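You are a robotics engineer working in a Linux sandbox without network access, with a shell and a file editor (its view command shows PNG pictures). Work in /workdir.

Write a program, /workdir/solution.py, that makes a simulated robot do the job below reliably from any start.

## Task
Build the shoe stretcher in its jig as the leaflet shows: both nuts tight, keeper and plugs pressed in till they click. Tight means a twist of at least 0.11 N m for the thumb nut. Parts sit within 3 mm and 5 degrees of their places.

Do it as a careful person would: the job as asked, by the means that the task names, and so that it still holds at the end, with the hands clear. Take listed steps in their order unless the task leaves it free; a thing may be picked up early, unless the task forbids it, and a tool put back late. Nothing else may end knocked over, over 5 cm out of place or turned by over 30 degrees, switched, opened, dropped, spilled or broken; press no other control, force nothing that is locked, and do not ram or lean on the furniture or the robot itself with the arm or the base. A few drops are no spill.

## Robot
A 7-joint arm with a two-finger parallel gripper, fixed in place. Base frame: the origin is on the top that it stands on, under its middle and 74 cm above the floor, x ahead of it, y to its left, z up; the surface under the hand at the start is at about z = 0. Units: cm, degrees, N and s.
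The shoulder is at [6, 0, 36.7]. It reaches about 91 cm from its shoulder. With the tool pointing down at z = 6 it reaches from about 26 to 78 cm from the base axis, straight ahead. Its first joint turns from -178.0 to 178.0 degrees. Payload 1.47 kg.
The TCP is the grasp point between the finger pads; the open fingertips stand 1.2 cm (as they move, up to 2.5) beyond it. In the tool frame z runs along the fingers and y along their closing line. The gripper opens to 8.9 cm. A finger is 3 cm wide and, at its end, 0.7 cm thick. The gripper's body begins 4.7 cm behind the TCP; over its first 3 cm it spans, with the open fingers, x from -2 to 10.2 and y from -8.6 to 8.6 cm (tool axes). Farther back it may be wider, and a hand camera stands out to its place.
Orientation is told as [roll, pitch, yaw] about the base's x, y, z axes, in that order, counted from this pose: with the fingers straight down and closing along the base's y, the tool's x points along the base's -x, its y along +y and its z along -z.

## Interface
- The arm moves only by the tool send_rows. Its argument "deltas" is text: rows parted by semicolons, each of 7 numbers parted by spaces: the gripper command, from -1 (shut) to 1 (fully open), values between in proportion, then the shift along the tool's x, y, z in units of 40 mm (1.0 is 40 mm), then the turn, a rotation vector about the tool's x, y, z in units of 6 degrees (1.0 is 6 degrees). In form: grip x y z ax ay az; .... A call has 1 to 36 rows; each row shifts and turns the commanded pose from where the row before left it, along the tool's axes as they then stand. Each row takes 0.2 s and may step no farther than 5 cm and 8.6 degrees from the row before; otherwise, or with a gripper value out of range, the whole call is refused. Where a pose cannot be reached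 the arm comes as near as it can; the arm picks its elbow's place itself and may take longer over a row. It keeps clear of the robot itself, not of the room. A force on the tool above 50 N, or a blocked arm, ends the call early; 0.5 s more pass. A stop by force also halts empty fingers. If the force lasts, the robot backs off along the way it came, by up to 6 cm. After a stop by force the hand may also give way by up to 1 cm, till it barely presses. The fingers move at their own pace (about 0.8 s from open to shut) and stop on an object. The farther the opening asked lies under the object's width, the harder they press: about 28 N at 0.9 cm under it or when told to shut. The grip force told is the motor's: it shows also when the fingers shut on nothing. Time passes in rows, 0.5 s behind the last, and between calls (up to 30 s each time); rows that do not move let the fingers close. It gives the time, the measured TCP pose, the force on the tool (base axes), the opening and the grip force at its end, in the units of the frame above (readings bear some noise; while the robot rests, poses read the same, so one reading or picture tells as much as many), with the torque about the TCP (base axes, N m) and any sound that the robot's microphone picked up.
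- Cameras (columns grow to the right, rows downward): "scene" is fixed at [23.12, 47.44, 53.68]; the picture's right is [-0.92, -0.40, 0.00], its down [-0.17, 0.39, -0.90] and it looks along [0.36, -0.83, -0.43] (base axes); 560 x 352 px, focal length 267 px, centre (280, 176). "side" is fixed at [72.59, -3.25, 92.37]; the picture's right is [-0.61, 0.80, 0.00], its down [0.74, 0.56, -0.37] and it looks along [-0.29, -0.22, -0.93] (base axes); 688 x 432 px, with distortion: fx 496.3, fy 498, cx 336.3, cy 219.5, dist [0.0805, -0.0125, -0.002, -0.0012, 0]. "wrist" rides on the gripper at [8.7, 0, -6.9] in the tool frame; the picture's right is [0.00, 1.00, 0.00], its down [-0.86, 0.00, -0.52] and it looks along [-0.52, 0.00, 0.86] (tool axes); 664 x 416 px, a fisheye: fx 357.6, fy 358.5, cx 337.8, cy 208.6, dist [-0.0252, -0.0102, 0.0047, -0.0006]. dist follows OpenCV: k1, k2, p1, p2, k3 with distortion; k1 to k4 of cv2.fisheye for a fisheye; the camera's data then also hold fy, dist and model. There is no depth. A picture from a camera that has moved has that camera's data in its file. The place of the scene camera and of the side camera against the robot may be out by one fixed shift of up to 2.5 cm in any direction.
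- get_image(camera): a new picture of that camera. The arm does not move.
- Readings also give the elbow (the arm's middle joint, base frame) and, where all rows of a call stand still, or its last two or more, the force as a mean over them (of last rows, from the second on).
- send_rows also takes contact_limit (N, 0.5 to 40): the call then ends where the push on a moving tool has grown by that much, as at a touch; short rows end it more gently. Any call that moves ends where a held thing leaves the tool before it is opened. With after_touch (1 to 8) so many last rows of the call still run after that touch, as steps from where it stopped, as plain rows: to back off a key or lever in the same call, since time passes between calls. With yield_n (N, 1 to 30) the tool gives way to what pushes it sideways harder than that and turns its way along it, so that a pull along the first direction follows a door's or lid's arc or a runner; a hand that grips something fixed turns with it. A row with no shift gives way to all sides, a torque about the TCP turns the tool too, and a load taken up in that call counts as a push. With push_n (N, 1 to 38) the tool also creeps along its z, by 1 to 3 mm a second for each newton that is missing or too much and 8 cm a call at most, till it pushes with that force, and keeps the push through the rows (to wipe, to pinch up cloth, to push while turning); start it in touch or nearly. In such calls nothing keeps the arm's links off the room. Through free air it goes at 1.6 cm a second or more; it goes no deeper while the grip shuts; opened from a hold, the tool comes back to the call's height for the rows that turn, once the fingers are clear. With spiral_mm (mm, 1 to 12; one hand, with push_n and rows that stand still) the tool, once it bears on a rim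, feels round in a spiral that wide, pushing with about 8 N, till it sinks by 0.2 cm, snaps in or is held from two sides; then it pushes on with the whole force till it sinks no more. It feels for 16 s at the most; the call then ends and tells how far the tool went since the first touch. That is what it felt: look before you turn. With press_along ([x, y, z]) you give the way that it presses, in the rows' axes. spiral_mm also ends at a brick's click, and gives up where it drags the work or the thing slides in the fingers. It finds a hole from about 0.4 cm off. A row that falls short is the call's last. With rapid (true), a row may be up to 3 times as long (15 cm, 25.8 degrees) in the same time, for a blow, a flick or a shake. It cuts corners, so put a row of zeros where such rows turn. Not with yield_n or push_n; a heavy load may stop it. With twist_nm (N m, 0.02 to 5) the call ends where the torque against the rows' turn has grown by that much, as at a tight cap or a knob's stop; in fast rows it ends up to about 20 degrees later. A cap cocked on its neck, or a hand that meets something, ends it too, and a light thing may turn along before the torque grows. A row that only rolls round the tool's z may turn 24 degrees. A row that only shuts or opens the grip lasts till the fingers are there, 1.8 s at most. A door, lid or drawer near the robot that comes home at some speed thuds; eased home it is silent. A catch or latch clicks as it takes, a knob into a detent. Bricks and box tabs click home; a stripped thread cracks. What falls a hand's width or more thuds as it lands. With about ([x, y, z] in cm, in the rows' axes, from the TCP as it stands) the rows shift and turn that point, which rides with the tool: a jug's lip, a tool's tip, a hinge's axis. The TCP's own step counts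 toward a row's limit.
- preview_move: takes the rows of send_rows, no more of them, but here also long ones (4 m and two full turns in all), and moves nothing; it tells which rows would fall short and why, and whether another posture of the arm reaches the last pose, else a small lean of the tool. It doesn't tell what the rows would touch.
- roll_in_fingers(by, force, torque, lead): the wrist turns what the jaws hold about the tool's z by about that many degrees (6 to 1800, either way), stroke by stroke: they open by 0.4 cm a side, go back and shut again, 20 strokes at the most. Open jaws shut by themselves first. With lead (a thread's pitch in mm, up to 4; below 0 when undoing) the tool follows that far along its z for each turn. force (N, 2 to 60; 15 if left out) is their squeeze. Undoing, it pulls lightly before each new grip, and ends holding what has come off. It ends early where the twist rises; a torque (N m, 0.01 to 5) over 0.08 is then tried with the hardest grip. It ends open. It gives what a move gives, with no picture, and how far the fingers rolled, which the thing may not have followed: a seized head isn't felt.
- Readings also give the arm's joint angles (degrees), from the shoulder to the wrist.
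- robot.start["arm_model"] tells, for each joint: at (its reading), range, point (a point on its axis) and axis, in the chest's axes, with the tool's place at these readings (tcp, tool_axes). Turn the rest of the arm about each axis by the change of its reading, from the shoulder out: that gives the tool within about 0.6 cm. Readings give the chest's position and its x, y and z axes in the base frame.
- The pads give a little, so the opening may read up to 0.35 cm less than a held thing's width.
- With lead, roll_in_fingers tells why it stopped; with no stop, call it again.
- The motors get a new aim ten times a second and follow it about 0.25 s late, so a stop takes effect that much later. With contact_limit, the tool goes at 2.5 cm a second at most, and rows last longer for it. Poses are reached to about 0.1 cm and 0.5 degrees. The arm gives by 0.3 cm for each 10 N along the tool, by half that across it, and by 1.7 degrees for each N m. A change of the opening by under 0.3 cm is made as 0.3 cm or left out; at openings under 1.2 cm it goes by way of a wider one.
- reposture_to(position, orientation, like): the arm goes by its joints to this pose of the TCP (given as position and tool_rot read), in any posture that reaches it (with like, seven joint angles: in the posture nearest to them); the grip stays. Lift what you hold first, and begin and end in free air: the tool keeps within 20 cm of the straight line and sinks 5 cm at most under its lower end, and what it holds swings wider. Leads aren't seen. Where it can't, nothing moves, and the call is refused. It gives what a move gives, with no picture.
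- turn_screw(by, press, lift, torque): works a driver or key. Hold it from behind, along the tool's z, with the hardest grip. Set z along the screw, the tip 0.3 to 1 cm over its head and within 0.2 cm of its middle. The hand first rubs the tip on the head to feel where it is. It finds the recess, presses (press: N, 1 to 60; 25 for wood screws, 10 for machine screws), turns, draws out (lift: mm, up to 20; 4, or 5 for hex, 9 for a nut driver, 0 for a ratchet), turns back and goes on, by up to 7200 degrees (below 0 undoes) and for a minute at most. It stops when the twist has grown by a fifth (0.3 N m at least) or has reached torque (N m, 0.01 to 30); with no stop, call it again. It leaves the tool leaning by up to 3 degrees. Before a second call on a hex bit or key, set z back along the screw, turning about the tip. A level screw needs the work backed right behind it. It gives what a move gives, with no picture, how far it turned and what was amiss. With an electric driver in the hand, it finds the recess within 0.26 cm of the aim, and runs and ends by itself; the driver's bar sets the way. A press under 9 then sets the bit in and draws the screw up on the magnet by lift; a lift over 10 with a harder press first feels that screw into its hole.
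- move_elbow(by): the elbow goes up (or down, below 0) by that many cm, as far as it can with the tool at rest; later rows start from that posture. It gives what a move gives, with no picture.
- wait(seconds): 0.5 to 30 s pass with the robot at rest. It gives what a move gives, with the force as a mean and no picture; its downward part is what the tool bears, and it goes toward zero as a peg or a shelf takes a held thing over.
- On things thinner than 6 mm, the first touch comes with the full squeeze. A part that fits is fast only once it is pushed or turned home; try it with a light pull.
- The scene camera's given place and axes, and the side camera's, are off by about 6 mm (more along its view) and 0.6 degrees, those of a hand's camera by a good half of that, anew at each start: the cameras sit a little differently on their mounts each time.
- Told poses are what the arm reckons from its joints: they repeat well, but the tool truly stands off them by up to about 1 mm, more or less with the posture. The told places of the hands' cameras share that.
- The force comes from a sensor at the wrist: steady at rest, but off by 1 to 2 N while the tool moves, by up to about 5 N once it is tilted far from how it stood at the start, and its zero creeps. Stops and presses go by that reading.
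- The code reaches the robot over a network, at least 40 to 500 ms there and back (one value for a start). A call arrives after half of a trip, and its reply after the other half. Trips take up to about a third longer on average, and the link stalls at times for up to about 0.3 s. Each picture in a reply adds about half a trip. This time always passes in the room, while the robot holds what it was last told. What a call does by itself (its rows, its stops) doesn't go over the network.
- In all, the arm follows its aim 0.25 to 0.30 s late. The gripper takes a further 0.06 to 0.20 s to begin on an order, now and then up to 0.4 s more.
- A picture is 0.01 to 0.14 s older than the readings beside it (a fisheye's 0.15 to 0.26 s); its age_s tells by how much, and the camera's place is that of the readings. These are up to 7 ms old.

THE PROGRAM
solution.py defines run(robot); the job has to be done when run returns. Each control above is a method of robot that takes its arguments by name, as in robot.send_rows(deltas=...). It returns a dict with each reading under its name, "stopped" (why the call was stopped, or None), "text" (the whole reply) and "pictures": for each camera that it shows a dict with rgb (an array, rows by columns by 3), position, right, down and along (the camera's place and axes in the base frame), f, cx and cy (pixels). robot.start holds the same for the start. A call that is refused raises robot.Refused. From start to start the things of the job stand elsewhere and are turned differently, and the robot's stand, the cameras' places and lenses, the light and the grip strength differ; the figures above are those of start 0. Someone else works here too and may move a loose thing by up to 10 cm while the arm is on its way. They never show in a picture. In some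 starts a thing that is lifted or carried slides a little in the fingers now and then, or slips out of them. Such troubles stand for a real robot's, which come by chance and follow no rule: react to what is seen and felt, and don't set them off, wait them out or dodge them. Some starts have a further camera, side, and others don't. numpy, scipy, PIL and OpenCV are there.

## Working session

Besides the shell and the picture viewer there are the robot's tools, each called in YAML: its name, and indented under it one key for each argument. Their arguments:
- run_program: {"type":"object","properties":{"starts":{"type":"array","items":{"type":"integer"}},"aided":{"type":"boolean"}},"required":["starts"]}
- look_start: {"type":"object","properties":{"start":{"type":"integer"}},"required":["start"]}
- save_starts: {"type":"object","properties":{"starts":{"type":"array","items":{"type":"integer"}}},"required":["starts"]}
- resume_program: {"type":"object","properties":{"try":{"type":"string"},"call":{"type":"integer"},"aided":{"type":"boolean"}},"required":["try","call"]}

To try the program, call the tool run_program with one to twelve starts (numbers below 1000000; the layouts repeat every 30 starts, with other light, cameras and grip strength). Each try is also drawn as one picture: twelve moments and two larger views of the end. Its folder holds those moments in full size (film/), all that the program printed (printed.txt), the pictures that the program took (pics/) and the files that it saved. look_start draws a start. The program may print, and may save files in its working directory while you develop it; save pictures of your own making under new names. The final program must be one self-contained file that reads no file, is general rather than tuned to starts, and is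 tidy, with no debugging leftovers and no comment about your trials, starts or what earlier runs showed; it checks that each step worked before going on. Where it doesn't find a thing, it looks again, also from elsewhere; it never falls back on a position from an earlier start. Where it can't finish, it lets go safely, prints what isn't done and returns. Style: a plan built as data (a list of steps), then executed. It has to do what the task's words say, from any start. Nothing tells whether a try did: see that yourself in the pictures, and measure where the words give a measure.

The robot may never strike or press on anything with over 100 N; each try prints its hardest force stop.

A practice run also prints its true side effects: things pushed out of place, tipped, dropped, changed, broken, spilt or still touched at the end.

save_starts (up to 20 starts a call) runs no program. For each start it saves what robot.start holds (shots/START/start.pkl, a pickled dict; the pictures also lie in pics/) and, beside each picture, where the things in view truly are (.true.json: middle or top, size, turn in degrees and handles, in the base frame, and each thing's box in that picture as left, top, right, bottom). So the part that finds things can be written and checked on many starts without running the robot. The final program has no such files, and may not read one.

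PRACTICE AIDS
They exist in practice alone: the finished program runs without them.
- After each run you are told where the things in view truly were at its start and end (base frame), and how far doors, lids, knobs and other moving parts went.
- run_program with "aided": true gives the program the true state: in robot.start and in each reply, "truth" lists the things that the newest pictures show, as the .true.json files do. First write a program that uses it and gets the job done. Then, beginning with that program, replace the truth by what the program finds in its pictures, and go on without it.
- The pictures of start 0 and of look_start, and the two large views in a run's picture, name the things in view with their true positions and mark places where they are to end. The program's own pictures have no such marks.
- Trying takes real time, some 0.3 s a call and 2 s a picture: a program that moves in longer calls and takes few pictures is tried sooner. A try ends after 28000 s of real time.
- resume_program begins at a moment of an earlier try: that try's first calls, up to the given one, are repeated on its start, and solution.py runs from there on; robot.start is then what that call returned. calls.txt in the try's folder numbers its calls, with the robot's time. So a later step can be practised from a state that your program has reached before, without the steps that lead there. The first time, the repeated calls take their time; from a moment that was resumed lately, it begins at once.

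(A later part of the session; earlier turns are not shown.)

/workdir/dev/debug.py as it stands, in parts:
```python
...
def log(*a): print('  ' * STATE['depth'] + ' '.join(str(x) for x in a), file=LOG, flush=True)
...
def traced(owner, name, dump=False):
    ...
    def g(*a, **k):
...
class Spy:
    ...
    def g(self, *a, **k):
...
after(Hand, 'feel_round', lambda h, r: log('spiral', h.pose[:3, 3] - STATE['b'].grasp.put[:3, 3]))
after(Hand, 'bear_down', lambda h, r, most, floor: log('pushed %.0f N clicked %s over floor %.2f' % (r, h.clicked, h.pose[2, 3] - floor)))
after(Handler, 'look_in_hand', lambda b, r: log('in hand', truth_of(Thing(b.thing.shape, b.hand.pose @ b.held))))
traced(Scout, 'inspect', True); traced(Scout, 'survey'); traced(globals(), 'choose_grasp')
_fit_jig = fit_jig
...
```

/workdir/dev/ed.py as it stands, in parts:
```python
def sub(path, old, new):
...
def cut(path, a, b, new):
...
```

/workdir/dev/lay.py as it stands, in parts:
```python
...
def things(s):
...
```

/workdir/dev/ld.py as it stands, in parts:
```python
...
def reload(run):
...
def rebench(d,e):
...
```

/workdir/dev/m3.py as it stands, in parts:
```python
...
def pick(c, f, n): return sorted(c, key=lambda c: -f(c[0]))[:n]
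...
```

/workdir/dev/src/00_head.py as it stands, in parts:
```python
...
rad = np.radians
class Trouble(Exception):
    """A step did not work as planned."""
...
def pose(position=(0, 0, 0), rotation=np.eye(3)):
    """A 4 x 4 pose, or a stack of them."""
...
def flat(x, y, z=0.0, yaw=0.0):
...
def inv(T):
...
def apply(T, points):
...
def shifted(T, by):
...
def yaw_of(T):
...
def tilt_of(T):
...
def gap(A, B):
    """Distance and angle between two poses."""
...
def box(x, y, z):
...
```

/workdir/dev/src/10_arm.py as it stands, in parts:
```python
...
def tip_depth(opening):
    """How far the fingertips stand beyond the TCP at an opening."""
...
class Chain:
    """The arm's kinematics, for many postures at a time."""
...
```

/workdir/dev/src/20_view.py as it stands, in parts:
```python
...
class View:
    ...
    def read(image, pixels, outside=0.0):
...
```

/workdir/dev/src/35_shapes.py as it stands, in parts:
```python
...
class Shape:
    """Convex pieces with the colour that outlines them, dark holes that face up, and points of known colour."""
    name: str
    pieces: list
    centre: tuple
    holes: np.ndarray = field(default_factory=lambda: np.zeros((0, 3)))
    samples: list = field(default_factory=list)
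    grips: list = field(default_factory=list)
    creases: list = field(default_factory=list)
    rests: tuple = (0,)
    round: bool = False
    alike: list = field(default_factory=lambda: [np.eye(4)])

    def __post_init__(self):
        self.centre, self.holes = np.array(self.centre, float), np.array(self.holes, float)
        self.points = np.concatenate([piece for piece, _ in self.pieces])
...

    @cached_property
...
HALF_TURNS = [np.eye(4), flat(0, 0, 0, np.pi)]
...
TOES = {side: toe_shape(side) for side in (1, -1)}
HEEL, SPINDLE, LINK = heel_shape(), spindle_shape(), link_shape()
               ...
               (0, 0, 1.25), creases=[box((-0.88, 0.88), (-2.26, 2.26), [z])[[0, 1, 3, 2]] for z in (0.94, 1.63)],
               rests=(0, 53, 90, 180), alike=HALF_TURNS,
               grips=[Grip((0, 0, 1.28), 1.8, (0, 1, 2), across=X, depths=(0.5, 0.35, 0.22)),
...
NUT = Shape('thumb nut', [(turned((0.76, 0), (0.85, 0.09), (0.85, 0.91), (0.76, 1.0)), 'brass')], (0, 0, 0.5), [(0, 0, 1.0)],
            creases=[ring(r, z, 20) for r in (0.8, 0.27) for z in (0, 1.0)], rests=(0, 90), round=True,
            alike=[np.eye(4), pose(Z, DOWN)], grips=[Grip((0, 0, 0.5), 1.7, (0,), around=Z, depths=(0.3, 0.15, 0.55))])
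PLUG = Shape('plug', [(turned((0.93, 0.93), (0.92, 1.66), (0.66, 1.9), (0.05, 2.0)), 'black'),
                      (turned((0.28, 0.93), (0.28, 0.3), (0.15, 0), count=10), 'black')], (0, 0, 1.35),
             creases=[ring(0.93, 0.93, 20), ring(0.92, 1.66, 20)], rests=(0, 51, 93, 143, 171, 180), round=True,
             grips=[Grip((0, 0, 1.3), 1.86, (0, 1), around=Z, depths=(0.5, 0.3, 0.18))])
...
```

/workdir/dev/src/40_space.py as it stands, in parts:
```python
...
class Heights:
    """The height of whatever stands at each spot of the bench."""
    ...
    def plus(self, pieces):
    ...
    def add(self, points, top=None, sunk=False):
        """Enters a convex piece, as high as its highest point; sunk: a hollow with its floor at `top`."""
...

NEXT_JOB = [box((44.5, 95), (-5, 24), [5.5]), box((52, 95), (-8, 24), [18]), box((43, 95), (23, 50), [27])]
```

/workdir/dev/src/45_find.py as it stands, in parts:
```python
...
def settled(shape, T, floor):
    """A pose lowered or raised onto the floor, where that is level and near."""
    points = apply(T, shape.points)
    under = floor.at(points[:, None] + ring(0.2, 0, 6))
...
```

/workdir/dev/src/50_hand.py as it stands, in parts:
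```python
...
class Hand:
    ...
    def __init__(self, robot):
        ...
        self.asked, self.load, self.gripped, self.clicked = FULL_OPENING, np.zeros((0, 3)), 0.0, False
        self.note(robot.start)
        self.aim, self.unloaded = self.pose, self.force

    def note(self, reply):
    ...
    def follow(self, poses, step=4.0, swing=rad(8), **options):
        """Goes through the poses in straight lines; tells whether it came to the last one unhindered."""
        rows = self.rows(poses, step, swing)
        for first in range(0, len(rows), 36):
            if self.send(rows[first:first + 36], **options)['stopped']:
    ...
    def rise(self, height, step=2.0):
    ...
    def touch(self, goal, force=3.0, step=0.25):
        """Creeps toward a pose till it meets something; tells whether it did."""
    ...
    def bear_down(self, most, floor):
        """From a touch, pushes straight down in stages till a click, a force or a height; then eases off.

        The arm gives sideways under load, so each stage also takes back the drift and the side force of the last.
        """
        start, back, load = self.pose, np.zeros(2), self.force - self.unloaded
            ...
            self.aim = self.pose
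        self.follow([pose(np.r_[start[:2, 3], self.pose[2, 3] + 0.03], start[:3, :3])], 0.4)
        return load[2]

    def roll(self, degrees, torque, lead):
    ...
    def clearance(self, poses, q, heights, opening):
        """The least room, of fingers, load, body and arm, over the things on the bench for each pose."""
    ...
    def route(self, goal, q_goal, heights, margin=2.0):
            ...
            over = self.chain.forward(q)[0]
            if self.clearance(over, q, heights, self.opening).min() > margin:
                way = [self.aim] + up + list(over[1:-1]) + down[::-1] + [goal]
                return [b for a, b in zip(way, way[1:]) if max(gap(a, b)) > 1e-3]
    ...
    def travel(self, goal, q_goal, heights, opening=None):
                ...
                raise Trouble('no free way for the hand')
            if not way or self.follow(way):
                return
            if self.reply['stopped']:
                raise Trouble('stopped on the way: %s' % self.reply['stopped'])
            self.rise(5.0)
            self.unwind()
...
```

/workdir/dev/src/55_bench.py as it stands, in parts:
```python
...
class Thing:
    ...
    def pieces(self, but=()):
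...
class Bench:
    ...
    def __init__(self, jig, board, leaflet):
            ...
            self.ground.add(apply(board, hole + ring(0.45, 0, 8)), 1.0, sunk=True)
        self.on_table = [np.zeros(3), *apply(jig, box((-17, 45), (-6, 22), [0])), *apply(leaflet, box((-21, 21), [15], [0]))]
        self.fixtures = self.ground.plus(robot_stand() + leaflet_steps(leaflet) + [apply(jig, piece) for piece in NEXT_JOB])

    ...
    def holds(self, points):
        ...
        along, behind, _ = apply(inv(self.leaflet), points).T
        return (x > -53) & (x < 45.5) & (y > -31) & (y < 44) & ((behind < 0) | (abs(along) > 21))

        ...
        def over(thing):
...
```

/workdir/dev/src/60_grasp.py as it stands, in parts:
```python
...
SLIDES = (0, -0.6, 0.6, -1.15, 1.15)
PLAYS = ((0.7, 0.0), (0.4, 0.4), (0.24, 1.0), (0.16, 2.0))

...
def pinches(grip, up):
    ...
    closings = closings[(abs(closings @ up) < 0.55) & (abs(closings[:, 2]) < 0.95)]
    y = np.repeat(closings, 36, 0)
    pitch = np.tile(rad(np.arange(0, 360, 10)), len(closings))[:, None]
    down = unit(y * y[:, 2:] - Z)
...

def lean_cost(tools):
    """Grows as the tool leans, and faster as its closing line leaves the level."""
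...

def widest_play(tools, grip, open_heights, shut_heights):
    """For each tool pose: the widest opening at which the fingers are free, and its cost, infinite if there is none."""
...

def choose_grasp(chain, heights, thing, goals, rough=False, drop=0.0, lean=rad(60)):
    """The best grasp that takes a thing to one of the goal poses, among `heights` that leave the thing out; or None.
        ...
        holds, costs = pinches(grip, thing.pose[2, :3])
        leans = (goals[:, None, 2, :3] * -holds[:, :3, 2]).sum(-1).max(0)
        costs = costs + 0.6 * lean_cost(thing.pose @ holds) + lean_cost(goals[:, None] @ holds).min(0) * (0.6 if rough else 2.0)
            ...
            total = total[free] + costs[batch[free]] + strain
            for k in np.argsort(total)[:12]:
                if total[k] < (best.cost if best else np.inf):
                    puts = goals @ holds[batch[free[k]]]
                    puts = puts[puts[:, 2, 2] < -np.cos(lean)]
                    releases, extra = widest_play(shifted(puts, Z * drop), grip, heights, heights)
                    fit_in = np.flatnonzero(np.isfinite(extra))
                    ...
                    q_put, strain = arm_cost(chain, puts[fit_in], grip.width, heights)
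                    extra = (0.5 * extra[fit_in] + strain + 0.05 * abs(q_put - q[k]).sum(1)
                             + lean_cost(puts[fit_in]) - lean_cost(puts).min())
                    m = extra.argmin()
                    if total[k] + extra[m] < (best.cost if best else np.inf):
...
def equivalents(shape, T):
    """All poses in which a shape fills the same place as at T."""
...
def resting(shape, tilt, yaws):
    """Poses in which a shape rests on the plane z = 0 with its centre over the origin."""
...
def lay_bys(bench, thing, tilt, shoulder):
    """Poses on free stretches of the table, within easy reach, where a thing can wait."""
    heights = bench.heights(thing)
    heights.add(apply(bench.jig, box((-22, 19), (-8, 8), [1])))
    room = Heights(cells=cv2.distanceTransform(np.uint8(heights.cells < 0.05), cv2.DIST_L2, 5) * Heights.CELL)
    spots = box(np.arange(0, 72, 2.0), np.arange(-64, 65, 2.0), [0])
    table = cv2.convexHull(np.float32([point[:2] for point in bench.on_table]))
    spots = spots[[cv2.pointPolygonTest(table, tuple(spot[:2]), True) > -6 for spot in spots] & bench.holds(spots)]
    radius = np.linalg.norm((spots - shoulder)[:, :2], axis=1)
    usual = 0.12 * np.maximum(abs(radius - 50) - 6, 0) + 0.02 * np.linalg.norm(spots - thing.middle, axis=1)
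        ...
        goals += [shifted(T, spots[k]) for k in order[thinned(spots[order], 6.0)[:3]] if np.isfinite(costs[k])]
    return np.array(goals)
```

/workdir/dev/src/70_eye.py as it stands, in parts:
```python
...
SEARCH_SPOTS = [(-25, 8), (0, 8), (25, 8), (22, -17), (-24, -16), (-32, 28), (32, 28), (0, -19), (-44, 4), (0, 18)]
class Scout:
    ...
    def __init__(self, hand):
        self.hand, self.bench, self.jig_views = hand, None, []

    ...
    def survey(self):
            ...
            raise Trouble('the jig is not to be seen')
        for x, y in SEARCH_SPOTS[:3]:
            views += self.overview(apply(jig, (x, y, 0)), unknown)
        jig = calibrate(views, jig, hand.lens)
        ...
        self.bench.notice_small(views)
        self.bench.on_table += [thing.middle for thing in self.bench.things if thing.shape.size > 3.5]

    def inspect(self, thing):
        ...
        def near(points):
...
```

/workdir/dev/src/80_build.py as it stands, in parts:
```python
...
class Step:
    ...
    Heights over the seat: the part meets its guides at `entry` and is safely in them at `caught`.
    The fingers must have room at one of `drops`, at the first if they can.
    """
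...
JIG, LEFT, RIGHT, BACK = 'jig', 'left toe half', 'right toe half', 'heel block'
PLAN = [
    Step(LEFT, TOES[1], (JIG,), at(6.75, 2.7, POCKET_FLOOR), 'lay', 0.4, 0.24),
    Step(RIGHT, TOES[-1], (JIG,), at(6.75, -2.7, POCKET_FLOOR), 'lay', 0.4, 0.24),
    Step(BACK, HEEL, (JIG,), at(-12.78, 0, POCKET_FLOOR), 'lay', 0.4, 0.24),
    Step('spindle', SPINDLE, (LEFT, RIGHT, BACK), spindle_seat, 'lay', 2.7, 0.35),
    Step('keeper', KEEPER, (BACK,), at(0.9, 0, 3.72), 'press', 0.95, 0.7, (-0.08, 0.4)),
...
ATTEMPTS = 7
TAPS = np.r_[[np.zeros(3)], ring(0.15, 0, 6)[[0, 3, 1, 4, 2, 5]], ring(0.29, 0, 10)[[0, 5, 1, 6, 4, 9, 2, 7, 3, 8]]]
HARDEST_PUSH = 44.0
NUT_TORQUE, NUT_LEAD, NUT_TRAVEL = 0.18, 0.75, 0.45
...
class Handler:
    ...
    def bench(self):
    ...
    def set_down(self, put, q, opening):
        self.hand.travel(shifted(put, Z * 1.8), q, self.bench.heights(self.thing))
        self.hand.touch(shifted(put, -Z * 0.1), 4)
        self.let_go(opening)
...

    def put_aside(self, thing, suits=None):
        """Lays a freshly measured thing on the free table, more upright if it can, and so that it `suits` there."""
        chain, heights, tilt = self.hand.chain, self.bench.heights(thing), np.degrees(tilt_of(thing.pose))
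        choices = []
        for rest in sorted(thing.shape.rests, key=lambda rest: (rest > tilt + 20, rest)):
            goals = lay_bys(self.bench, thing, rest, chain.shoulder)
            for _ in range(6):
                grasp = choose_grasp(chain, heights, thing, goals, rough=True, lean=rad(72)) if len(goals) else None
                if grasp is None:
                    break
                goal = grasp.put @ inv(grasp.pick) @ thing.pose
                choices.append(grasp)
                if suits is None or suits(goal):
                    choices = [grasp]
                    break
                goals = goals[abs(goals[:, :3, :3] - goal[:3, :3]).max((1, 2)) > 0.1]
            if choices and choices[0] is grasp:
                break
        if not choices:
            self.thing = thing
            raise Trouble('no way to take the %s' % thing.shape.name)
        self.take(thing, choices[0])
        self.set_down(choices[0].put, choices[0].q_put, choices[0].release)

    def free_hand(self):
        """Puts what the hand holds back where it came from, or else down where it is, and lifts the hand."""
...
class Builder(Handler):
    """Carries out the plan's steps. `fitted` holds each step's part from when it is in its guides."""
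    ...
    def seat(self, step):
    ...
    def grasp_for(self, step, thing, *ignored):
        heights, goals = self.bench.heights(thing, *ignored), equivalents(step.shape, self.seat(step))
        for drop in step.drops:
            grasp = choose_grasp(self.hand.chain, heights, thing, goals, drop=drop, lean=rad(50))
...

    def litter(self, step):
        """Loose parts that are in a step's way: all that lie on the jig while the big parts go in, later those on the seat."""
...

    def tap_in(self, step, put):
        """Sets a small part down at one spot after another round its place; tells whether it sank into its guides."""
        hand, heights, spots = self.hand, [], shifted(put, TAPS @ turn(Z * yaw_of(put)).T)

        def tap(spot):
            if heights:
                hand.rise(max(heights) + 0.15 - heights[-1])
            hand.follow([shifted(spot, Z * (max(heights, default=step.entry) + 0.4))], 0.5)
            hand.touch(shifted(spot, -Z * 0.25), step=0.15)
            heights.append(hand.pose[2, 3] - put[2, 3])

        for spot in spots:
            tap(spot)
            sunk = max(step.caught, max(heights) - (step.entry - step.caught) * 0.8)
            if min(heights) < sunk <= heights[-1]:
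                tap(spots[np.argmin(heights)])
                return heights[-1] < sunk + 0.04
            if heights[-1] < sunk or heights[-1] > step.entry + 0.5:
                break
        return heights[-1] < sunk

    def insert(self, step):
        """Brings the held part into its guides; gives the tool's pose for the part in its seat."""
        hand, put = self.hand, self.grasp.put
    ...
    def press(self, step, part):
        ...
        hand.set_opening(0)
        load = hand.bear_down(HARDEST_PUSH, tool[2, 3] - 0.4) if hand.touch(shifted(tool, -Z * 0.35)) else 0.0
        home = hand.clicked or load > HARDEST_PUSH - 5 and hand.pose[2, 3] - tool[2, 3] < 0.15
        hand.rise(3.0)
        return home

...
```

```bash
cd /workdir/dev; cat ed.py; cp -r src src_ctx4
python - <<'E'
from ed import *
# table and wall
sub('40', "NEXT_JOB = [box((44.5, 95), (-5, 24), [5.5]), box((52, 95), (-8, 24), [18]), box((43, 95), (23, 50), [27])]",
"""# In the jig's frame: the wall behind the bench, and the things of the next job.
WALL = box((-150, 150), (43.5, 150), [200])
NEXT_JOB = [box((44.5, 95), (-5, 24), [5.5]), box((52, 95), (-8, 24), [18]), box((43, 95), (23, 50), [27])]""")
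sub('55', "        self.on_table = [np.zeros(3), *apply(jig, box((-17, 45), (-6, 22), [0])), *apply(leaflet, box((-21, 21), [15], [0]))]\n", "")
sub('55', "[apply(jig, piece) for piece in NEXT_JOB])", "[apply(jig, piece) for piece in NEXT_JOB + [WALL]])")
sub('55', "(x > -53) & (x < 45.5) & (y > -31) & (y < 44)", "(x > -48.5) & (x < 45.5) & (y > -33) & (y < 43)")
sub('70', "        self.bench.on_table += [thing.middle for thing in self.bench.things if thing.shape.size > 3.5]\n", "")
sub('70', "        for x, y in SEARCH_SPOTS[:3]:\n", "        unknown.add(apply(jig, WALL))\n        for x, y in SEARCH_SPOTS[:3]:\n")
sub('70', "self.hand, self.bench, self.jig_views = hand, None, []", "self.hand, self.bench = hand, None")
# grasp planning
cut('60', "def lean_cost(tools):", "def widest_play", '''def lean_cost(ups):
    """From the vertical in the tool's frame: grows as the tool leans, and faster as its closing line leaves the level."""
    return (np.arccos(np.clip(-ups[..., 2], -1, 1)) / rad(40)) ** 2 + (ups[..., 1] / 0.3) ** 2


def level_costs(poses, holds, width, lean):
    """For each hold: its least lean cost at one of a thing's poses; infinite if it leans too far or dips into the table."""
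    rows = np.unique(poses[:, 2].round(3), axis=0)[:, None, None] @ holds
    tips = np.c_[box((-1.5, 1.5), (-width / 2 - 0.7, width / 2 + 0.7), [tip_depth(width)]), np.ones(4)]
    free = ((rows[:, :, 0] @ tips.T).min(-1) > 0.12) & (rows[:, :, 0, 2] < -np.cos(lean))
    return np.where(free, lean_cost(rows[:, :, 0]), np.inf).min(0)


''')
cut('60', "        leans = (goals[:, None, 2, :3]", "        for first in range", '''        costs = (costs + 0.6 * level_costs(thing.pose[None], holds, grip.width, STEEPEST)
                 + (0.6 if rough else 2.0) * level_costs(goals, holds, grip.width, lean))
        order, rest = np.argsort(costs)[:np.isfinite(costs).sum()], heights.plus(thing.pieces(grip.pieces))
''')
sub('60', "                    puts = puts[puts[:, 2, 2] < -np.cos(lean)]\n", "                    leaning = lean_cost(puts[:, 2])\n                    puts = puts[leaning < leaning.min() + 0.3]\n")
sub('60', """                    extra = (0.5 * extra[fit_in] + strain + 0.05 * abs(q_put - q[k]).sum(1)
                             + lean_cost(puts[fit_in]) - lean_cost(puts).min())
""", """                    extra = 0.5 * extra[fit_in] + strain + 0.05 * abs(q_put - q[k]).sum(1)
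""")
sub('60', "rough=False, drop=0.0, lean=rad(60)):", "rough=False, drop=0.0, lean=STEEPEST):")
sub('60', "PLAYS = (", "STEEPEST = rad(76)\nPLAYS = (")
cut('60', "    heights.add(apply(bench.jig, box((-22, 19), (-8, 8), [1])))", "    radius = np.linalg.norm((spots - shoulder)", '''    heights.add(apply(bench.jig, box((-22, 19), (-8, 8), [1])))
    room = Heights(cells=cv2.distanceTransform(np.uint8(heights.cells < 0.05), cv2.DIST_L2, 5) * Heights.CELL)
    edge = thing.shape.size + 3
    spots = apply(bench.jig, box(np.arange(edge - 50, 42, 2.0), np.arange(edge - 35, 20, 2.0), [0]))
''')
sub('60', "    return np.array(goals)\n", "    return np.array([like for goal in goals for like in equivalents(thing.shape, goal)])\n")
sub('35', "    rests: tuple = (0,)\n", "    rests: tuple = (0,)\n    lays: tuple = (0,)\n")
sub('35', '''    """Convex pieces with the colour that outlines them, dark holes that face up, and points of known colour."""''',
 '''    """Convex pieces with the colour that outlines them, dark holes that face up, and points of known colour.

    `rests` are the tilts at which it may be found lying, `lays` those at which it is best let go on the way to upright.
    """''')
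sub('35', "rests=(0, 53, 90, 180), alike=HALF_TURNS", "rests=(0, 53, 90, 180), lays=(0, 53, 90, 100, 108), alike=HALF_TURNS")
sub('35', "rests=(0, 90), round=True,\n", "rests=(0, 90), lays=(0, 20, 40), round=True,\n")
sub('35', "rests=(0, 51, 93, 143, 171, 180), round=True,", "rests=(0, 51, 93, 143, 171, 180), lays=(0, 51, 91, 97), round=True,")
cut('80', "    def put_aside(self", "    def free_hand", '''    def put_aside(self, thing, suits=None):
        """Lays a freshly measured thing on the free table, more upright if it can, and so that it `suits` there."""
        chain, heights, now = self.hand.chain, self.bench.heights(thing), np.degrees(tilt_of(thing.pose))
        choices = []
        for tilt in [tilt for tilt in thing.shape.lays if tilt < now - 20] + [min(thing.shape.rests, key=lambda rest: abs(rest - now))]:
            goals = lay_bys(self.bench, thing, tilt, chain.shoulder)
            while len(goals) and len(choices) < 6:
                grasp = choose_grasp(chain, heights, thing, goals, rough=True)
                if grasp is None:
                    break
                goal = grasp.put @ inv(grasp.pick) @ thing.pose
                if suits is None or tilt > 60 or suits(goal):
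                    choices = [grasp]
                    break
                choices.append(grasp)
                axis = 2 if thing.shape.round else 0
                goals = goals[goals[:, :3, axis] @ goal[:3, axis] < 0.97]
            if choices:
                self.take(thing, choices[0])
                return self.set_down(choices[0].put, choices[0].q_put, choices[0].release)
        self.thing = thing
        raise Trouble('no way to take the %s' % thing.shape.name)

''')
sub('80', "self.hand.touch(shifted(put, -Z * 0.1), 4)", "self.hand.touch(shifted(put, -Z * 0.25), 4)")
# taps
cut('80', "TAPS = np.r_", "HARDEST_PUSH", '''TAPS = box(*[np.linspace(-0.48, 0.48, 25)] * 2, [0])
TAP_PUSH, TAP_REACH = 11.0, 0.12
''')
cut('80', "    def tap_in(self", "    def insert(self", '''    def tap_in(self, step, put):
        """Pushes a small part down at the likeliest spot round its place, then at the next, till it sinks into its guides."""
        hand, touches, ends = self.hand, [], []
        nearby = np.linalg.norm(TAPS[:, None] - TAPS, axis=2) < TAP_REACH + 0.03
        sunk, safe = 0.0, step.caught - 0.1
        for _ in range(12):
            chance = np.exp(-0.5 * (TAPS ** 2).sum(1) / 0.16 ** 2)
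            for end in ends:
                chance[np.linalg.norm((TAPS - end)[:, :2], axis=1) < TAP_REACH] *= 10 if end[2] < sunk else 0.1
            spot = shifted(put, TAPS[(nearby @ chance).argmax()])
            hand.follow([shifted(spot, Z * (max(touches, default=step.entry) + 0.4))], 0.5)
            hand.touch(shifted(spot, -Z * 0.25), step=0.15)
            touches.append(hand.pose[2, 3] - put[2, 3])
            if not safe < touches[-1] < step.entry + 0.5:
                return touches[-1] <= safe
            ends.append(hand.bear_down(TAP_PUSH, put[2, 3] + safe)[1] - put[:3, 3])
            sunk = max(np.percentile(touches, 70) - 0.55 * (step.entry - step.caught), safe)
            if ends[-1][2] < sunk or hand.clicked:
                return True
            hand.rise(0.5)
        return False

''')
sub('50', '''        """From a touch, pushes straight down in stages till a click, a force or a height; then eases off.

        The arm''', '''        """From a touch, pushes straight down in stages till a click, a force or a height; then eases off.

        Gives the force and the position that it came to.
        The arm''')
sub('50', """        self.follow([pose(np.r_[start[:2, 3], self.pose[2, 3] + 0.03], start[:3, :3])], 0.4)
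        return load[2]
""", """        reached = self.pose[:3, 3]
        self.follow([pose(reached - np.r_[0.3 * (reached[:2] - start[:2, 3]), -0.03], start[:3, :3])], 0.4)
        return load[2], reached
""")
sub('80', """        load = hand.bear_down(HARDEST_PUSH, tool[2, 3] - 0.4) if hand.touch(shifted(tool, -Z * 0.35)) else 0.0
        home = hand.clicked or load > HARDEST_PUSH - 5 and hand.pose[2, 3] - tool[2, 3] < 0.15
""", """        hand.touch(shifted(tool, -Z * 0.35))
        load, reached = hand.bear_down(HARDEST_PUSH, tool[2, 3] - 0.4)
        home = hand.clicked or load > HARDEST_PUSH - 5 and reached[2] - tool[2, 3] < 0.12
""")
# upright small things
sub('45', '''    """A pose lowered or raised onto the floor, where that is level and near."""
''', '''    """A pose lowered or raised onto the floor, where that is level and near; one that is all but upright is made so."""
    if tilt_of(T) < rad(6) and shape.size < 3.5:
        T = flat(*apply(T, shape.centre), yaw_of(T)) @ pose(-shape.centre)
''')
# bumps
sub('50', "        self.note(robot.start)\n", "        self.bumps = []\n        self.note(robot.start)\n")
sub('50', "            if self.clearance(over, q, heights, self.opening).min() > margin:\n",
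 "            if (self.clearance(over, q, heights, self.opening).min() > margin\n                    and all(np.linalg.norm(over[:, :3, 3] - bump, axis=1).min() > 6 for bump in self.bumps)):\n")
sub('50', """            if not way or self.follow(way):
                return
            if self.reply['stopped']:
                raise Trouble('stopped on the way: %s' % self.reply['stopped'])
""", """            way = [self.aim] + way
            if len(way) == 1 or self.follow(way[1:], 3.0, rad(6)):
                return
            if self.reply['stopped']:
                self.bumps.append(self.pose[:3, 3])
                passed = np.argmin([sum(gap(self.pose, a)) + sum(gap(self.pose, b)) - sum(gap(a, b)) for a, b in zip(way, way[1:])])
                self.follow(way[passed::-1], 2.0, rad(6))
                raise Trouble('the hand has met something on its way')
""")
E
python - <<'E'
import re
p='/workdir/dev/debug.py'; s=open(p).read()
s=s.replace("log('pushed %.0f N clicked %s over floor %.2f' % (r, h.clicked, h.pose[2, 3] - floor))","log('pushed %.0f N clicked %s over floor %.2f' % (r[0], h.clicked, r[1][2] - floor) if most > 20 else 'leaned %.0f N %s' % (r[0], r[1] - STATE['b'].put[:3, 3]))")
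s=s.replace("traced(Scout, 'inspect', True)","_tap = Builder.tap_in\ndef tap_in(self, step, put): self.put = put; return _tap(self, step, put)\nBuilder.tap_in = tap_in\ntraced(Scout, 'inspect', True)")
open(p,'w').write(s)
p='/workdir/dev/sm'; s=open(p).read()
s=s.replace("            elif s.startswith('spiral')","            elif s.startswith('leaned'): out[-1] += '>%.2f' % nums(s)[-1]; tap = nums(s)[1:3]\n            elif s.startswith('spiral')")
s=s.replace("elif s.startswith('pushed'): out.append(","elif s.startswith('pushed'): out.append(('@%s ' % tap if tap else '') + ").replace("chk = ''\n        def flush","chk = ''; tap = None\n        def flush").replace("            if s.startswith(('> do', '> recover')): last = ''","            if s.startswith(('> do', '> recover')): last = ''\n            if s.startswith(('> do', 'pushed')): tap = None")
open(p,'w').write(s)
E
cat > t_regrasp.py <<'E'
from ld import *
run=sys.argv[1]; vs,d=reload(run); e=[e for e in d['events'] if e['name']=='inspect'][-1]
b,me=rebench(d,e); chain=Chain(d['arm'])
b.things=[t for t in b.things if t.fitted]
class H: pass
B=Builder.__new__(Builder); B.hand=H(); B.hand.chain=chain; B.scout=H(); B.scout.bench=b; B.troubled=[]
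B.fitted={LEFT:[t for t in b.things if t.shape is TOES[1]][0],RIGHT:[t for t in b.things if t.shape is TOES[-1]][0],BACK:[t for t in b.things if t.shape is HEEL][0]}
def desc(g): return 'c%.1f w%.1f lean %.0f/%.0f roll %.0f/%.0f open %.1f/%.1f drop %.2f'%(g.cost,g.grip.width,180-np.degrees(tilt_of(g.pick)),180-np.degrees(tilt_of(g.put)),np.degrees(np.arcsin(g.pick[2,1])),np.degrees(np.arcsin(g.put[2,1])),g.opening,g.release,g.drop)
def take(thing,g): B.last=g; B.goal=g.put@inv(g.pick)@thing.pose
B.take=take; B.set_down=lambda *a:None
for step,tilt in [(PLAN[-1],180),(PLAN[-2],171),(PLAN[-1],143),(PLAN[-3],93),(PLAN[4],180),(PLAN[4],90),(PLAN[6],90)]:
    sh=step.shape; seat=B.seat(step); keep=b.things
    b.things=[t for t in keep if np.linalg.norm(t.middle-apply(seat,sh.centre))>1 and (sh is PLUG or t.shape is not PLUG)]
    th=Thing(sh,shifted(resting(sh,tilt,np.array([1.0]))[0],apply(b.jig,(-5,13,0.8)))); b.things.append(th); print(step.name,tilt)
    for k in range(5):
        t0=time.time(); g=B.grasp_for(step,th)
        if g: print('   direct',desc(g),'hold',apply(inv(g.pick)@th.pose,g.grip.centre).round(2),'%.1fs'%(time.time()-t0)); break
        B.put_aside(th,lambda goal:B.grasp_for(step,Thing(sh,goal),th)); G=B.goal; t=np.degrees(tilt_of(G))
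        print('   aside',desc(B.last),'hold',apply(inv(B.last.pick)@th.pose,B.last.grip.centre).round(2),'to tilt %.0f'%t,apply(inv(b.jig)@G,sh.centre).round(0),'%.1fs'%(time.time()-t0))
        if sh is NUT: t=min(t,180-t)
        rest=min(sh.rests,key=lambda r:abs(r-t)); yaw=np.arctan2(G[1,2],G[0,2]) if 5<t<175 else yaw_of(G)
        th.pose=shifted(resting(sh,rest,np.array([yaw]))[0],apply(G,sh.centre)*(1,1,0))
    b.things=keep
E
python t_regrasp.py 019_start1
```

```text
def sub(path, old, new):
    path = '/workdir/dev/' + (path if '.py' in path else __import__('glob').glob('/workdir/dev/src/%s*' % path)[0][13:])
    s = open(path).read(); assert s.count(old) == 1, (path, s.count(old), old); open(path, 'w').write(s.replace(old, new))
def cut(path, a, b, new):
    path = '/workdir/dev/' + (path if '.py' in path else __import__('glob').glob('/workdir/dev/src/%s*' % path)[0][13:])
    s = open(path).read(); i = s.index(a); j = s.index(b, i) if b else len(s); open(path, 'w').write(s[:i] + new + s[j:])
right front plug 180Traceback (most recent call last):
  File "/workdir/dev/t_regrasp.py", line 18, in <module>
    B.put_aside(th,lambda goal:B.grasp_for(step,Thing(sh,goal),th)); G=B.goal; t=np.degrees(tilt_of(G))
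    ~~~~~~~~~~~^^^^^^^^^^^^^^^^^^^^^^^^^^^^^^^^^^^^^^^^^^^^^^^^^^^^
  File "/workdir/dev/src/80_build.py", line 150, in put_aside
    raise Trouble('no way to take the %s' % thing.shape.name)
ld.Trouble: no way to take the plug
```

```bash
cd /workdir/dev; sed -i 's/apply(b.jig,(-5,13,0.8))/apply(b.board,(-4,-2,0.8))/' t_regrasp.py; python t_regrasp.py 019_start1
```

```text
right front plug 180
   aside c0.0 w1.9 lean 0/0 roll 0/-0 open 3.3/3.3 drop 0.00 hold [0. 0. 2.] to tilt 180 [ 16. -17.   1.] 2.1s
   aside c5.0 w1.9 lean 70/13 roll -0/-0 open 3.3/3.3 drop 0.00 hold [-1.15  0.    2.32] to tilt 97 [ 22. -19.   1.] 0.3s
   aside c1.5 w1.9 lean 13/29 roll -0/-0 open 3.3/3.3 drop 0.00 hold [0.6 0.  2.2] to tilt 51 [ 22. -19.   1.] 0.7s
   direct c2.6 w1.9 lean 41/10 roll -0/0 open 3.3/3.3 drop 0.35 hold [-0.6  -0.    2.32] 0.1s
left front plug 171
   aside c4.5 w1.9 lean 1/73 roll 0/0 open 3.3/3.3 drop 0.00 hold [-1.15  0.    2.  ] to tilt 97 [ 26. -13.   1.] 0.4s
   aside c0.9 w1.9 lean 23/19 roll -0/-0 open 3.3/3.3 drop 0.00 hold [-0.   -0.    2.32] to tilt 51 [ 26. -13.   1.] 0.6s
   direct c2.4 w1.9 lean 41/10 roll -0/0 open 3.3/3.3 drop 0.35 hold [-0.6   0.    2.32] 0.1s
right front plug 143
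   aside c2.0 w1.9 lean 13/39 roll 0/0 open 3.3/3.3 drop 0.00 hold [-0.6   0.    2.32] to tilt 91 [ 26. -13.   1.] 0.2s
   aside c1.0 w1.9 lean 23/19 roll 0/0 open 3.3/3.3 drop 0.00 hold [-0.    0.    2.32] to tilt 51 [ 26. -13.   1.] 0.5s
   direct c2.2 w1.9 lean 41/10 roll -0/0 open 3.3/3.3 drop 0.35 hold [-0.6  -0.    2.32] 0.1s
right instep plug 93
   aside c1.0 w1.9 lean 23/19 roll 0/0 open 3.3/3.3 drop 0.00 hold [-0.   -0.    2.32] to tilt 51 [-28.  19.   1.] 0.3s
   direct c2.4 w1.9 lean 31/20 roll 0/0 open 3.3/3.3 drop 0.35 hold [0.6 0.  2.2] 0.1s
keeper 180
   aside c5.3 w4.6 lean 0/72 roll 0/0 open 5.4/6.0 drop 0.00 hold [-1.15  0.    2.1 ] to tilt 108 [ 21. -16.   1.] 0.2s
   aside c0.8 w4.6 lean 20/17 roll 0/0 open 6.0/6.0 drop 0.00 hold [-0.  -0.   2.1] to tilt 53 [ 27. -16.   1.] 1.1s
   aside c1.8 w4.6 lean 3/50 roll 0/0 open 6.0/6.0 drop 0.00 hold [-0.6   0.    1.82] to tilt 0 [ 27. -22.   1.] 0.4s
   direct c1.9 w4.6 lean 0/0 roll 0/0 open 6.0/6.0 drop -0.08 hold [0.  0.  2.1] 0.2s
keeper 90
   aside c1.2 w4.6 lean 20/17 roll 0/0 open 5.4/6.0 drop 0.00 hold [-0.  -0.   2.1] to tilt 53 [-27.  18.   1.] 1.0s
   aside c2.4 w4.6 lean 13/40 roll 0/0 open 6.0/6.0 drop 0.00 hold [-0.6  0.   2.1] to tilt 0 [-45.  18.   1.] 0.6s
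   direct c2.7 w4.6 lean 30/30 roll 0/0 open 6.0/6.0 drop 0.40 hold [0.6 0.  2.1] 0.3s
left nut 90
   aside c3.5 w1.7 lean 10/60 roll 0/0 open 3.1/3.1 drop 0.00 hold [-1.15 -0.    2.35] to tilt 20 [ 26. -13.   1.] 0.4s
   direct c0.1 w1.7 lean 0/0 roll 0/0 open 3.1/3.1 drop 0.35 hold [0.  0.  2.2] 0.2s
```

```bash
cd /workdir/dev; python - <<'E'
from ed import *
sub('60', "np.argsort(total)[:12]:", "np.argsort(total):")
sub('60', "y = np.repeat(closings, 36, 0)", "y = np.repeat(closings, 72, 0)")
sub('60', "rad(np.arange(0, 360, 10)), len(closings))", "rad(np.arange(0, 360, 5)), len(closings))")
sub('35', "lays=(0, 51, 91, 97)", "lays=(0, 51, 91, 100)")
E
python t_regrasp.py 019_start1
```

```text
right front plug 180
   aside c5.7 w1.9 lean 5/75 roll 0/0 open 3.3/3.3 drop 0.00 hold [-1.15  0.    2.2 ] to tilt 100 [ 26. -11.   1.] 2.0s
   aside c1.0 w1.9 lean 23/19 roll -0/-0 open 3.3/3.3 drop 0.00 hold [ 0.   -0.    2.32] to tilt 51 [ 26. -13.   1.] 0.8s
   direct c4.0 w1.9 lean 61/10 roll -0/0 open 3.3/3.3 drop -0.14 hold [-1.15  0.    2.32] 0.5s
left front plug 171
   aside c5.2 w1.9 lean 6/74 roll 0/0 open 3.3/3.3 drop 0.00 hold [-1.15  0.    2.32] to tilt 91 [ 26. -13.   1.] 0.3s
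   aside c0.9 w1.9 lean 18/24 roll -0/-0 open 3.3/3.3 drop 0.00 hold [ 0.   -0.    2.32] to tilt 51 [ 26. -13.   1.] 0.8s
   direct c3.9 w1.9 lean 61/10 roll -0/0 open 3.3/3.3 drop -0.14 hold [-1.15 -0.    2.32] 0.5s
right front plug 143
   aside c2.0 w1.9 lean 13/39 roll 0/0 open 3.3/3.3 drop 0.00 hold [-0.6   0.    2.32] to tilt 91 [ 26. -13.   1.] 0.3s
   aside c1.0 w1.9 lean 18/24 roll 0/0 open 3.3/3.3 drop 0.00 hold [0.   0.   2.32] to tilt 51 [ 26. -19.   1.] 1.0s
   direct c4.2 w1.9 lean 36/15 roll 0/0 open 3.3/3.3 drop 0.35 hold [0.6  0.   2.32] 0.7s
right instep plug 93
   aside c1.0 w1.9 lean 18/24 roll 0/0 open 3.3/3.3 drop 0.00 hold [-0.   -0.    2.32] to tilt 51 [-28.  19.   1.] 0.7s
   direct c2.4 w1.9 lean 31/20 roll 0/0 open 3.3/3.3 drop 0.35 hold [0.6 0.  2.2] 0.5s
keeper 180
   aside c5.3 w4.6 lean 0/72 roll 0/0 open 5.4/6.0 drop 0.00 hold [-1.15  0.    2.1 ] to tilt 108 [ 21. -16.   1.] 0.2s
   aside c0.8 w4.6 lean 20/17 roll 0/0 open 6.0/6.0 drop 0.00 hold [-0.  -0.   2.1] to tilt 53 [ 27. -16.   1.] 0.7s
   direct c5.3 w4.6 lean 8/45 roll 0/0 open 6.0/6.0 drop 0.40 hold [-1.15  0.    1.97] 0.5s
keeper 90
   aside c1.2 w4.6 lean 20/17 roll 0/0 open 5.4/6.0 drop 0.00 hold [-0.  -0.   2.1] to tilt 53 [-27.  18.   1.] 0.5s
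   direct c5.3 w4.6 lean 8/45 roll 0/0 open 6.0/6.0 drop 0.40 hold [-1.15  0.    1.97] 0.3s
left nut 90
   aside c3.5 w1.7 lean 10/60 roll 0/0 open 3.1/3.1 drop 0.00 hold [-1.15 -0.    2.35] to tilt 20 [ 26. -13.   1.] 0.5s
   direct c0.1 w1.7 lean 0/0 roll 0/0 open 3.1/3.1 drop 0.35 hold [0.  0.  2.2] 0.3s
```

```bash
cd /workdir/dev; python - <<'E'
from ed import *
cut('80', "    def put_aside(self", "    def free_hand", '''    def put_aside(self, thing, next_grasp=None):
        """Lays a freshly measured thing on the free table, more upright if it can, and so that `next_grasp` is a good one."""
        chain, heights, now = self.hand.chain, self.bench.heights(thing), np.degrees(tilt_of(thing.pose))
        for tilt in [tilt for tilt in thing.shape.lays if tilt < now - 20] + [min(thing.shape.rests, key=lambda rest: abs(rest - now))]:
            goals, choices = lay_bys(self.bench, thing, tilt, chain.shoulder), []
            while len(goals) and len(choices) < 7:
                grasp = choose_grasp(chain, heights, thing, goals, rough=True)
                if grasp is None:
                    break
                goal = grasp.put @ inv(grasp.pick) @ thing.pose
                later = getattr(next_grasp(goal), 'cost', 99.0) if next_grasp and tilt < 60 else 0.0
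                choices.append((grasp.cost + later, grasp))
                axis = 2 if thing.shape.round else 0
                goals = goals[(goals[:, :3, axis] @ goal[:3, axis] < 0.95) & (later > 2.0)]
            if choices:
                grasp = min(choices, key=lambda choice: choice[0])[1]
                self.take(thing, grasp)
                return self.set_down(grasp.put, grasp.q_put, grasp.release)
        self.thing = thing
        raise Trouble('no way to take the %s' % thing.shape.name)

''')
cut('80', "        for drop in step.drops:", "    def litter", '''        grasps = [choose_grasp(self.hand.chain, heights, thing, goals, drop=drop, lean=rad(40)) for drop in step.drops]
        return min(filter(None, grasps), key=lambda grasp: grasp.cost + 1.5 * grasp.drop, default=None)

''')
sub('80', "The fingers must have room at one of `drops`, at the first if they can.", "The fingers must have room at one of `drops`, the lower the better.")
E
python t_regrasp.py 019_start1; ./mk
```

```text
right front plug 180
   aside c5.7 w1.9 lean 5/75 roll 0/0 open 3.3/3.3 drop 0.00 hold [-1.15  0.    2.2 ] to tilt 100 [ 26. -11.   1.] 2.1s
   aside c1.0 w1.9 lean 18/24 roll -0/-0 open 3.3/3.3 drop 0.00 hold [ 0.   -0.    2.32] to tilt 51 [ 18. -19.   1.] 3.7s
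   direct c2.1 w1.9 lean 41/10 roll -0/0 open 3.3/3.3 drop 0.35 hold [-0.6  -0.    2.32] 0.3s
left front plug 171
   aside c5.2 w1.9 lean 6/74 roll 0/0 open 3.3/3.3 drop 0.00 hold [-1.15  0.    2.32] to tilt 91 [ 26. -13.   1.] 0.3s
   aside c0.9 w1.9 lean 23/19 roll 0/0 open 3.3/3.3 drop 0.00 hold [0.   0.   2.32] to tilt 51 [ 26. -19.   1.] 4.0s
   direct c2.2 w1.9 lean 36/15 roll -0/0 open 3.3/3.3 drop 0.35 hold [-0.6   0.    2.32] 0.5s
right front plug 143
   aside c2.0 w1.9 lean 13/39 roll 0/0 open 3.3/3.3 drop 0.00 hold [-0.6   0.    2.32] to tilt 91 [ 26. -13.   1.] 0.3s
   aside c1.0 w1.9 lean 18/24 roll 0/0 open 3.3/3.3 drop 0.00 hold [0.   0.   2.32] to tilt 51 [ 26. -13.   1.] 3.6s
   direct c2.2 w1.9 lean 36/15 roll -0/0 open 3.3/3.3 drop 0.35 hold [-0.6   0.    2.32] 0.4s
right instep plug 93
   aside c1.0 w1.9 lean 23/19 roll 0/0 open 3.3/3.3 drop 0.00 hold [-0.   -0.    2.32] to tilt 51 [ 26. -13.   1.] 2.9s
   direct c2.0 w1.9 lean 36/15 roll -0/0 open 3.3/3.3 drop 0.35 hold [-0.6 -0.   2.2] 0.4s
keeper 180
   aside c5.3 w4.6 lean 0/72 roll 0/0 open 5.4/6.0 drop 0.00 hold [-1.15  0.    2.1 ] to tilt 108 [ 21. -16.   1.] 0.3s
   aside c0.9 w4.6 lean 20/17 roll 0/0 open 6.0/6.0 drop 0.00 hold [0.  0.  2.1] to tilt 53 [ 15. -18.   1.] 2.3s
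   direct c2.2 w4.6 lean 38/15 roll 0/0 open 6.0/6.0 drop 0.40 hold [-0.6  0.   2.1] 0.1s
keeper 90
   aside c1.3 w4.6 lean 20/17 roll 0/0 open 5.4/6.0 drop 0.00 hold [-0.  -0.   2.1] to tilt 53 [ 23. -16.   1.] 2.1s
   direct c2.3 w4.6 lean 38/15 roll 0/0 open 6.0/6.0 drop 0.40 hold [-0.6  0.   2.1] 0.3s
left nut 90
   aside c3.5 w1.7 lean 10/60 roll 0/0 open 3.1/3.1 drop 0.00 hold [-1.15 -0.    2.35] to tilt 20 [ 26. -13.   1.] 0.5s
   direct c0.1 w1.7 lean 0/0 roll 0/0 open 3.1/3.1 drop 0.35 hold [0.  0.  2.2] 0.4s
```

run_program:
  starts: [0,4,3,6]
  aided: true

```text
start 0: the program ran to its end; ended at 1730 s after 712 calls; force stops 0; side effects: none; picture: runs/021_start0/film.png
truly, at the start (base frame, cm): toe half middle [68.7, -32.9, 2.2], turned -95.0 degrees; toe half middle [76.0, -25.1, 2.2], turned -87.0 degrees; heel block middle [26.5, -14.4, 2.3], turned 136.0 degrees; spreader spindle middle [46.6, -16.2, 2.0], turned -100.0 degrees; toe link middle [32.6, -40.4, 1.9], turned -179.0 degrees; brass keeper middle [29.8, -46.4, 1.7], turned -102.0 degrees; thumb nut middle [42.0, -32.4, 0.9], turned -178.0 degrees; bunion plug middle [43.7, -46.6, 1.8], turned 84.0 degrees; bunion plug middle [59.4, -39.1, 1.8], turned 23.0 degrees; thumb nut middle [24.7, -27.5, 0.5], turned -50.0 degrees; bunion plug middle [48.4, -40.8, 1.8], turned -124.0 degrees; bunion plug middle [20.9, -31.0, 1.0], turned 96.0 degrees; parts board middle [41.3, -40.0, 1.3], turned -179.0 degrees; leaflet middle [48.2, -59.5, 13.3], turned -179.0 degrees
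truly, at the end (base frame, cm): toe half middle [39.2, -21.8, 3.4], turned 180.0 degrees; toe half middle [39.2, -27.1, 3.4], turned -180.0 degrees; heel block middle [58.8, -24.6, 3.5], turned -180.0 degrees; spreader spindle middle [55.7, -24.5, 4.6], turned -180.0 degrees; toe link middle [33.7, -24.5, 4.2], turned 179.0 degrees; brass keeper middle [57.9, -24.6, 5.8], turned -180.0 degrees; thumb nut middle [33.6, -22.3, 4.9], turned 117.0 degrees; bunion plug middle [37.1, -27.0, 4.1], turned 13.0 degrees; bunion plug middle [42.3, -26.6, 5.5], turned 30.0 degrees; thumb nut middle [33.7, -26.7, 4.9], turned -48.0 degrees; bunion plug middle [37.0, -21.9, 4.1], turned 16.0 degrees; bunion plug middle [42.2, -22.3, 5.5], turned -130.0 degrees; parts board middle [41.3, -40.0, 1.3], turned -179.0 degrees; sanding sleeve middle [7.2, -27.5, 2.5], turned -180.0 degrees; brass spacer middle [9.0, -36.5, 0.7], turned 180.0 degrees; leaflet middle [48.2, -59.5, 13.3], turned -179.0 degrees
The shoe stretcher is built.

start 4: the program ran to its end; ended at 1294 s after 455 calls; force stops 0; side effects: none; picture: runs/021_start4/film.png
truly, at the start (base frame, cm): toe half middle [6.3, 36.7, 2.2], turned 84.0 degrees; toe half middle [-3.3, 29.5, 2.2], turned 64.0 degrees; heel block middle [58.9, 21.0, 2.3], turned -105.0 degrees; spreader spindle middle [36.6, 16.9, 2.3], turned -126.0 degrees; toe link middle [45.8, 39.3, 1.9], turned 3.0 degrees; brass keeper middle [31.1, 38.0, 1.7], turned -18.0 degrees; thumb nut middle [57.2, 27.0, 0.5], turned 173.0 degrees; bunion plug middle [41.0, 43.0, 1.8], turned 152.0 degrees; bunion plug middle [48.5, 26.7, 1.0], turned 130.0 degrees; thumb nut middle [42.1, 39.0, 1.3], turned 148.0 degrees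; bunion plug middle [35.3, 33.7, 1.8], turned -14.0 degrees; bunion plug middle [24.8, 38.0, 1.8], turned 19.0 degrees; sanding sleeve middle [67.8, 27.5, 2.5], turned 0.0 degrees; parts board middle [37.0, 38.6, 1.3], turned 3.0 degrees; brass spacer middle [66.0, 36.5, 0.7], turned 0.0 degrees; rubber drum middle [76.5, 25.5, 2.5], turned 0.0 degrees
truly, at the end (base frame, cm): toe half middle [35.7, 21.8, 3.4], turned 0.0 degrees; toe half middle [35.7, 27.1, 3.4], turned 0.0 degrees; heel block middle [16.1, 24.5, 3.5], turned 0.0 degrees; spreader spindle middle [19.2, 24.5, 4.6], turned 0.0 degrees; toe link middle [41.3, 24.4, 4.2], turned 1.0 degrees; brass keeper middle [17.0, 24.5, 5.8], turned 0.0 degrees; thumb nut middle [41.2, 22.3, 4.9], turned 174.0 degrees; bunion plug middle [37.8, 21.9, 4.1], turned 130.0 degrees; bunion plug middle [32.7, 26.6, 5.5], turned 139.0 degrees; thumb nut middle [41.3, 26.6, 4.9], turned 135.0 degrees; bunion plug middle [37.9, 27.0, 4.1], turned -27.0 degrees; bunion plug middle [32.6, 22.3, 5.5], turned -1.0 degrees; parts board middle [37.0, 38.6, 1.3], turned 3.0 degrees; sanding sleeve middle [67.8, 27.5, 2.5], turned 0.0 degrees; brass spacer middle [66.0, 36.5, 0.7], turned 0.0 degrees; leaflet middle [35.3, 59.2, 13.3], turned 0.0 degrees
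The shoe stretcher is built.

start 3: the program ran to its end; ended at 3294 s after 1100 calls; force stops 0; side effects: none; picture: runs/021_start3/film.png
truly, at the start (base frame, cm): toe half middle [69.7, -37.2, 2.2], turned -88.0 degrees; toe half middle [80.0, -24.2, 2.2], turned -81.0 degrees; heel block middle [28.1, -11.9, 2.3], turned -111.0 degrees; spreader spindle middle [40.9, -32.3, 2.4], turned 90.0 degrees; toe link middle [30.6, -40.9, 1.9], turned -180.0 degrees; brass keeper middle [26.2, -21.4, 0.9], turned -176.0 degrees; thumb nut middle [35.2, -46.1, 1.3], turned -103.0 degrees; bunion plug middle [52.6, -33.1, 1.0], turned -84.0 degrees; bunion plug middle [64.9, -35.8, 1.0], turned 174.0 degrees; thumb nut middle [26.0, -39.2, 1.3], turned -62.0 degrees; bunion plug middle [43.4, -46.6, 2.1], turned -9.0 degrees; bunion plug middle [12.2, -43.0, 1.0], turned 33.0 degrees; leaflet middle [45.3, -58.9, 13.3], turned 180.0 degrees; parts board middle [39.4, -40.6, 1.3], turned -180.0 degrees; brass spacer middle [9.0, -36.5, 0.7], turned 180.0 degrees; sanding sleeve middle [7.2, -27.5, 2.5], turned -180.0 degrees
truly, at the end (base frame, cm): toe half middle [39.3, -21.9, 3.4], turned 180.0 degrees; toe half middle [39.2, -27.2, 3.4], turned 180.0 degrees; heel block middle [58.8, -24.4, 3.5], turned -179.0 degrees; spreader spindle middle [55.7, -24.5, 4.6], turned -179.0 degrees; toe link middle [33.7, -24.5, 4.2], turned 180.0 degrees; brass keeper middle [57.9, -24.4, 5.8], turned -179.0 degrees; thumb nut middle [33.7, -22.3, 4.9], turned -93.0 degrees; bunion plug middle [42.3, -26.7, 5.6], turned -85.0 degrees; bunion plug middle [37.0, -27.1, 4.2], turned -7.0 degrees; thumb nut middle [33.7, -26.7, 4.9], turned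 -49.0 degrees; bunion plug middle [43.4, -48.3, 1.1], turned 8.0 degrees; bunion plug middle [42.3, -22.3, 5.6], turned 85.0 degrees; leaflet middle [45.3, -58.9, 13.3], turned 180.0 degrees; parts board middle [39.4, -40.6, 1.3], turned -180.0 degrees
Stopped: no plug to be found. Not done: right front plug.

start 6: the program ran to its end; ended at 1793 s after 624 calls; force stops 0; side effects: none; picture: runs/021_start6/film.png
truly, at the start (base frame, cm): toe half middle [73.1, 29.7, 2.2], turned -46.0 degrees; toe half middle [68.9, 46.9, 2.2], turned -30.0 degrees; heel block middle [34.4, 5.0, 2.3], turned -29.0 degrees; spreader spindle middle [58.3, 15.5, 3.0], turned -135.0 degrees; toe link middle [49.0, 1.2, 1.9], turned -135.0 degrees; brass keeper middle [32.8, -3.3, 0.9], turned -31.0 degrees; thumb nut middle [30.6, 17.7, 0.5], turned -102.0 degrees; bunion plug middle [71.5, 17.4, 2.1], turned -135.0 degrees; bunion plug middle [53.1, -3.1, 1.8], turned -97.0 degrees; thumb nut middle [37.0, -16.5, 0.5], turned -12.0 degrees; bunion plug middle [63.9, 16.0, 1.8], turned -71.0 degrees; bunion plug middle [41.0, -14.4, 1.0], turned -123.0 degrees; brass spacer middle [32.2, -12.4, 0.7], turned -135.0 degrees; knurled nut middle [32.9, -20.9, 0.7], turned -135.0 degrees; sanding sleeve middle [24.5, -7.3, 2.5], turned -135.0 degrees; knurled nut middle [26.5, -16.6, 0.7], turned -135.0 degrees
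truly, at the end (base frame, cm): toe half middle [43.1, 19.4, 3.4], turned -135.0 degrees; toe half middle [46.9, 15.6, 3.4], turned -135.0 degrees; heel block middle [58.9, 31.4, 3.5], turned -135.0 degrees; spreader spindle middle [56.7, 29.1, 4.6], turned -135.0 degrees; toe link middle [41.2, 13.5, 4.2], turned -134.0 degrees; brass keeper middle [58.3, 30.7, 5.8], turned -135.0 degrees; thumb nut middle [42.6, 12.0, 4.9], turned -160.0 degrees; bunion plug middle [71.5, 17.4, 2.1], turned -135.0 degrees; bunion plug middle [48.7, 18.1, 5.6], turned -71.0 degrees; thumb nut middle [39.5, 15.1, 4.9], turned -19.0 degrees; bunion plug middle [45.6, 21.2, 6.4], turned -56.0 degrees; bunion plug middle [41.0, -14.4, 1.0], turned -123.0 degrees; parts board middle [55.0, 7.6, 1.3], turned -135.0 degrees; leaflet middle [74.9, -0.2, 13.3], turned -136.0 degrees
Stopped: the right instep plug is not home. Not done: right instep plug, left front plug, right front plug.
```

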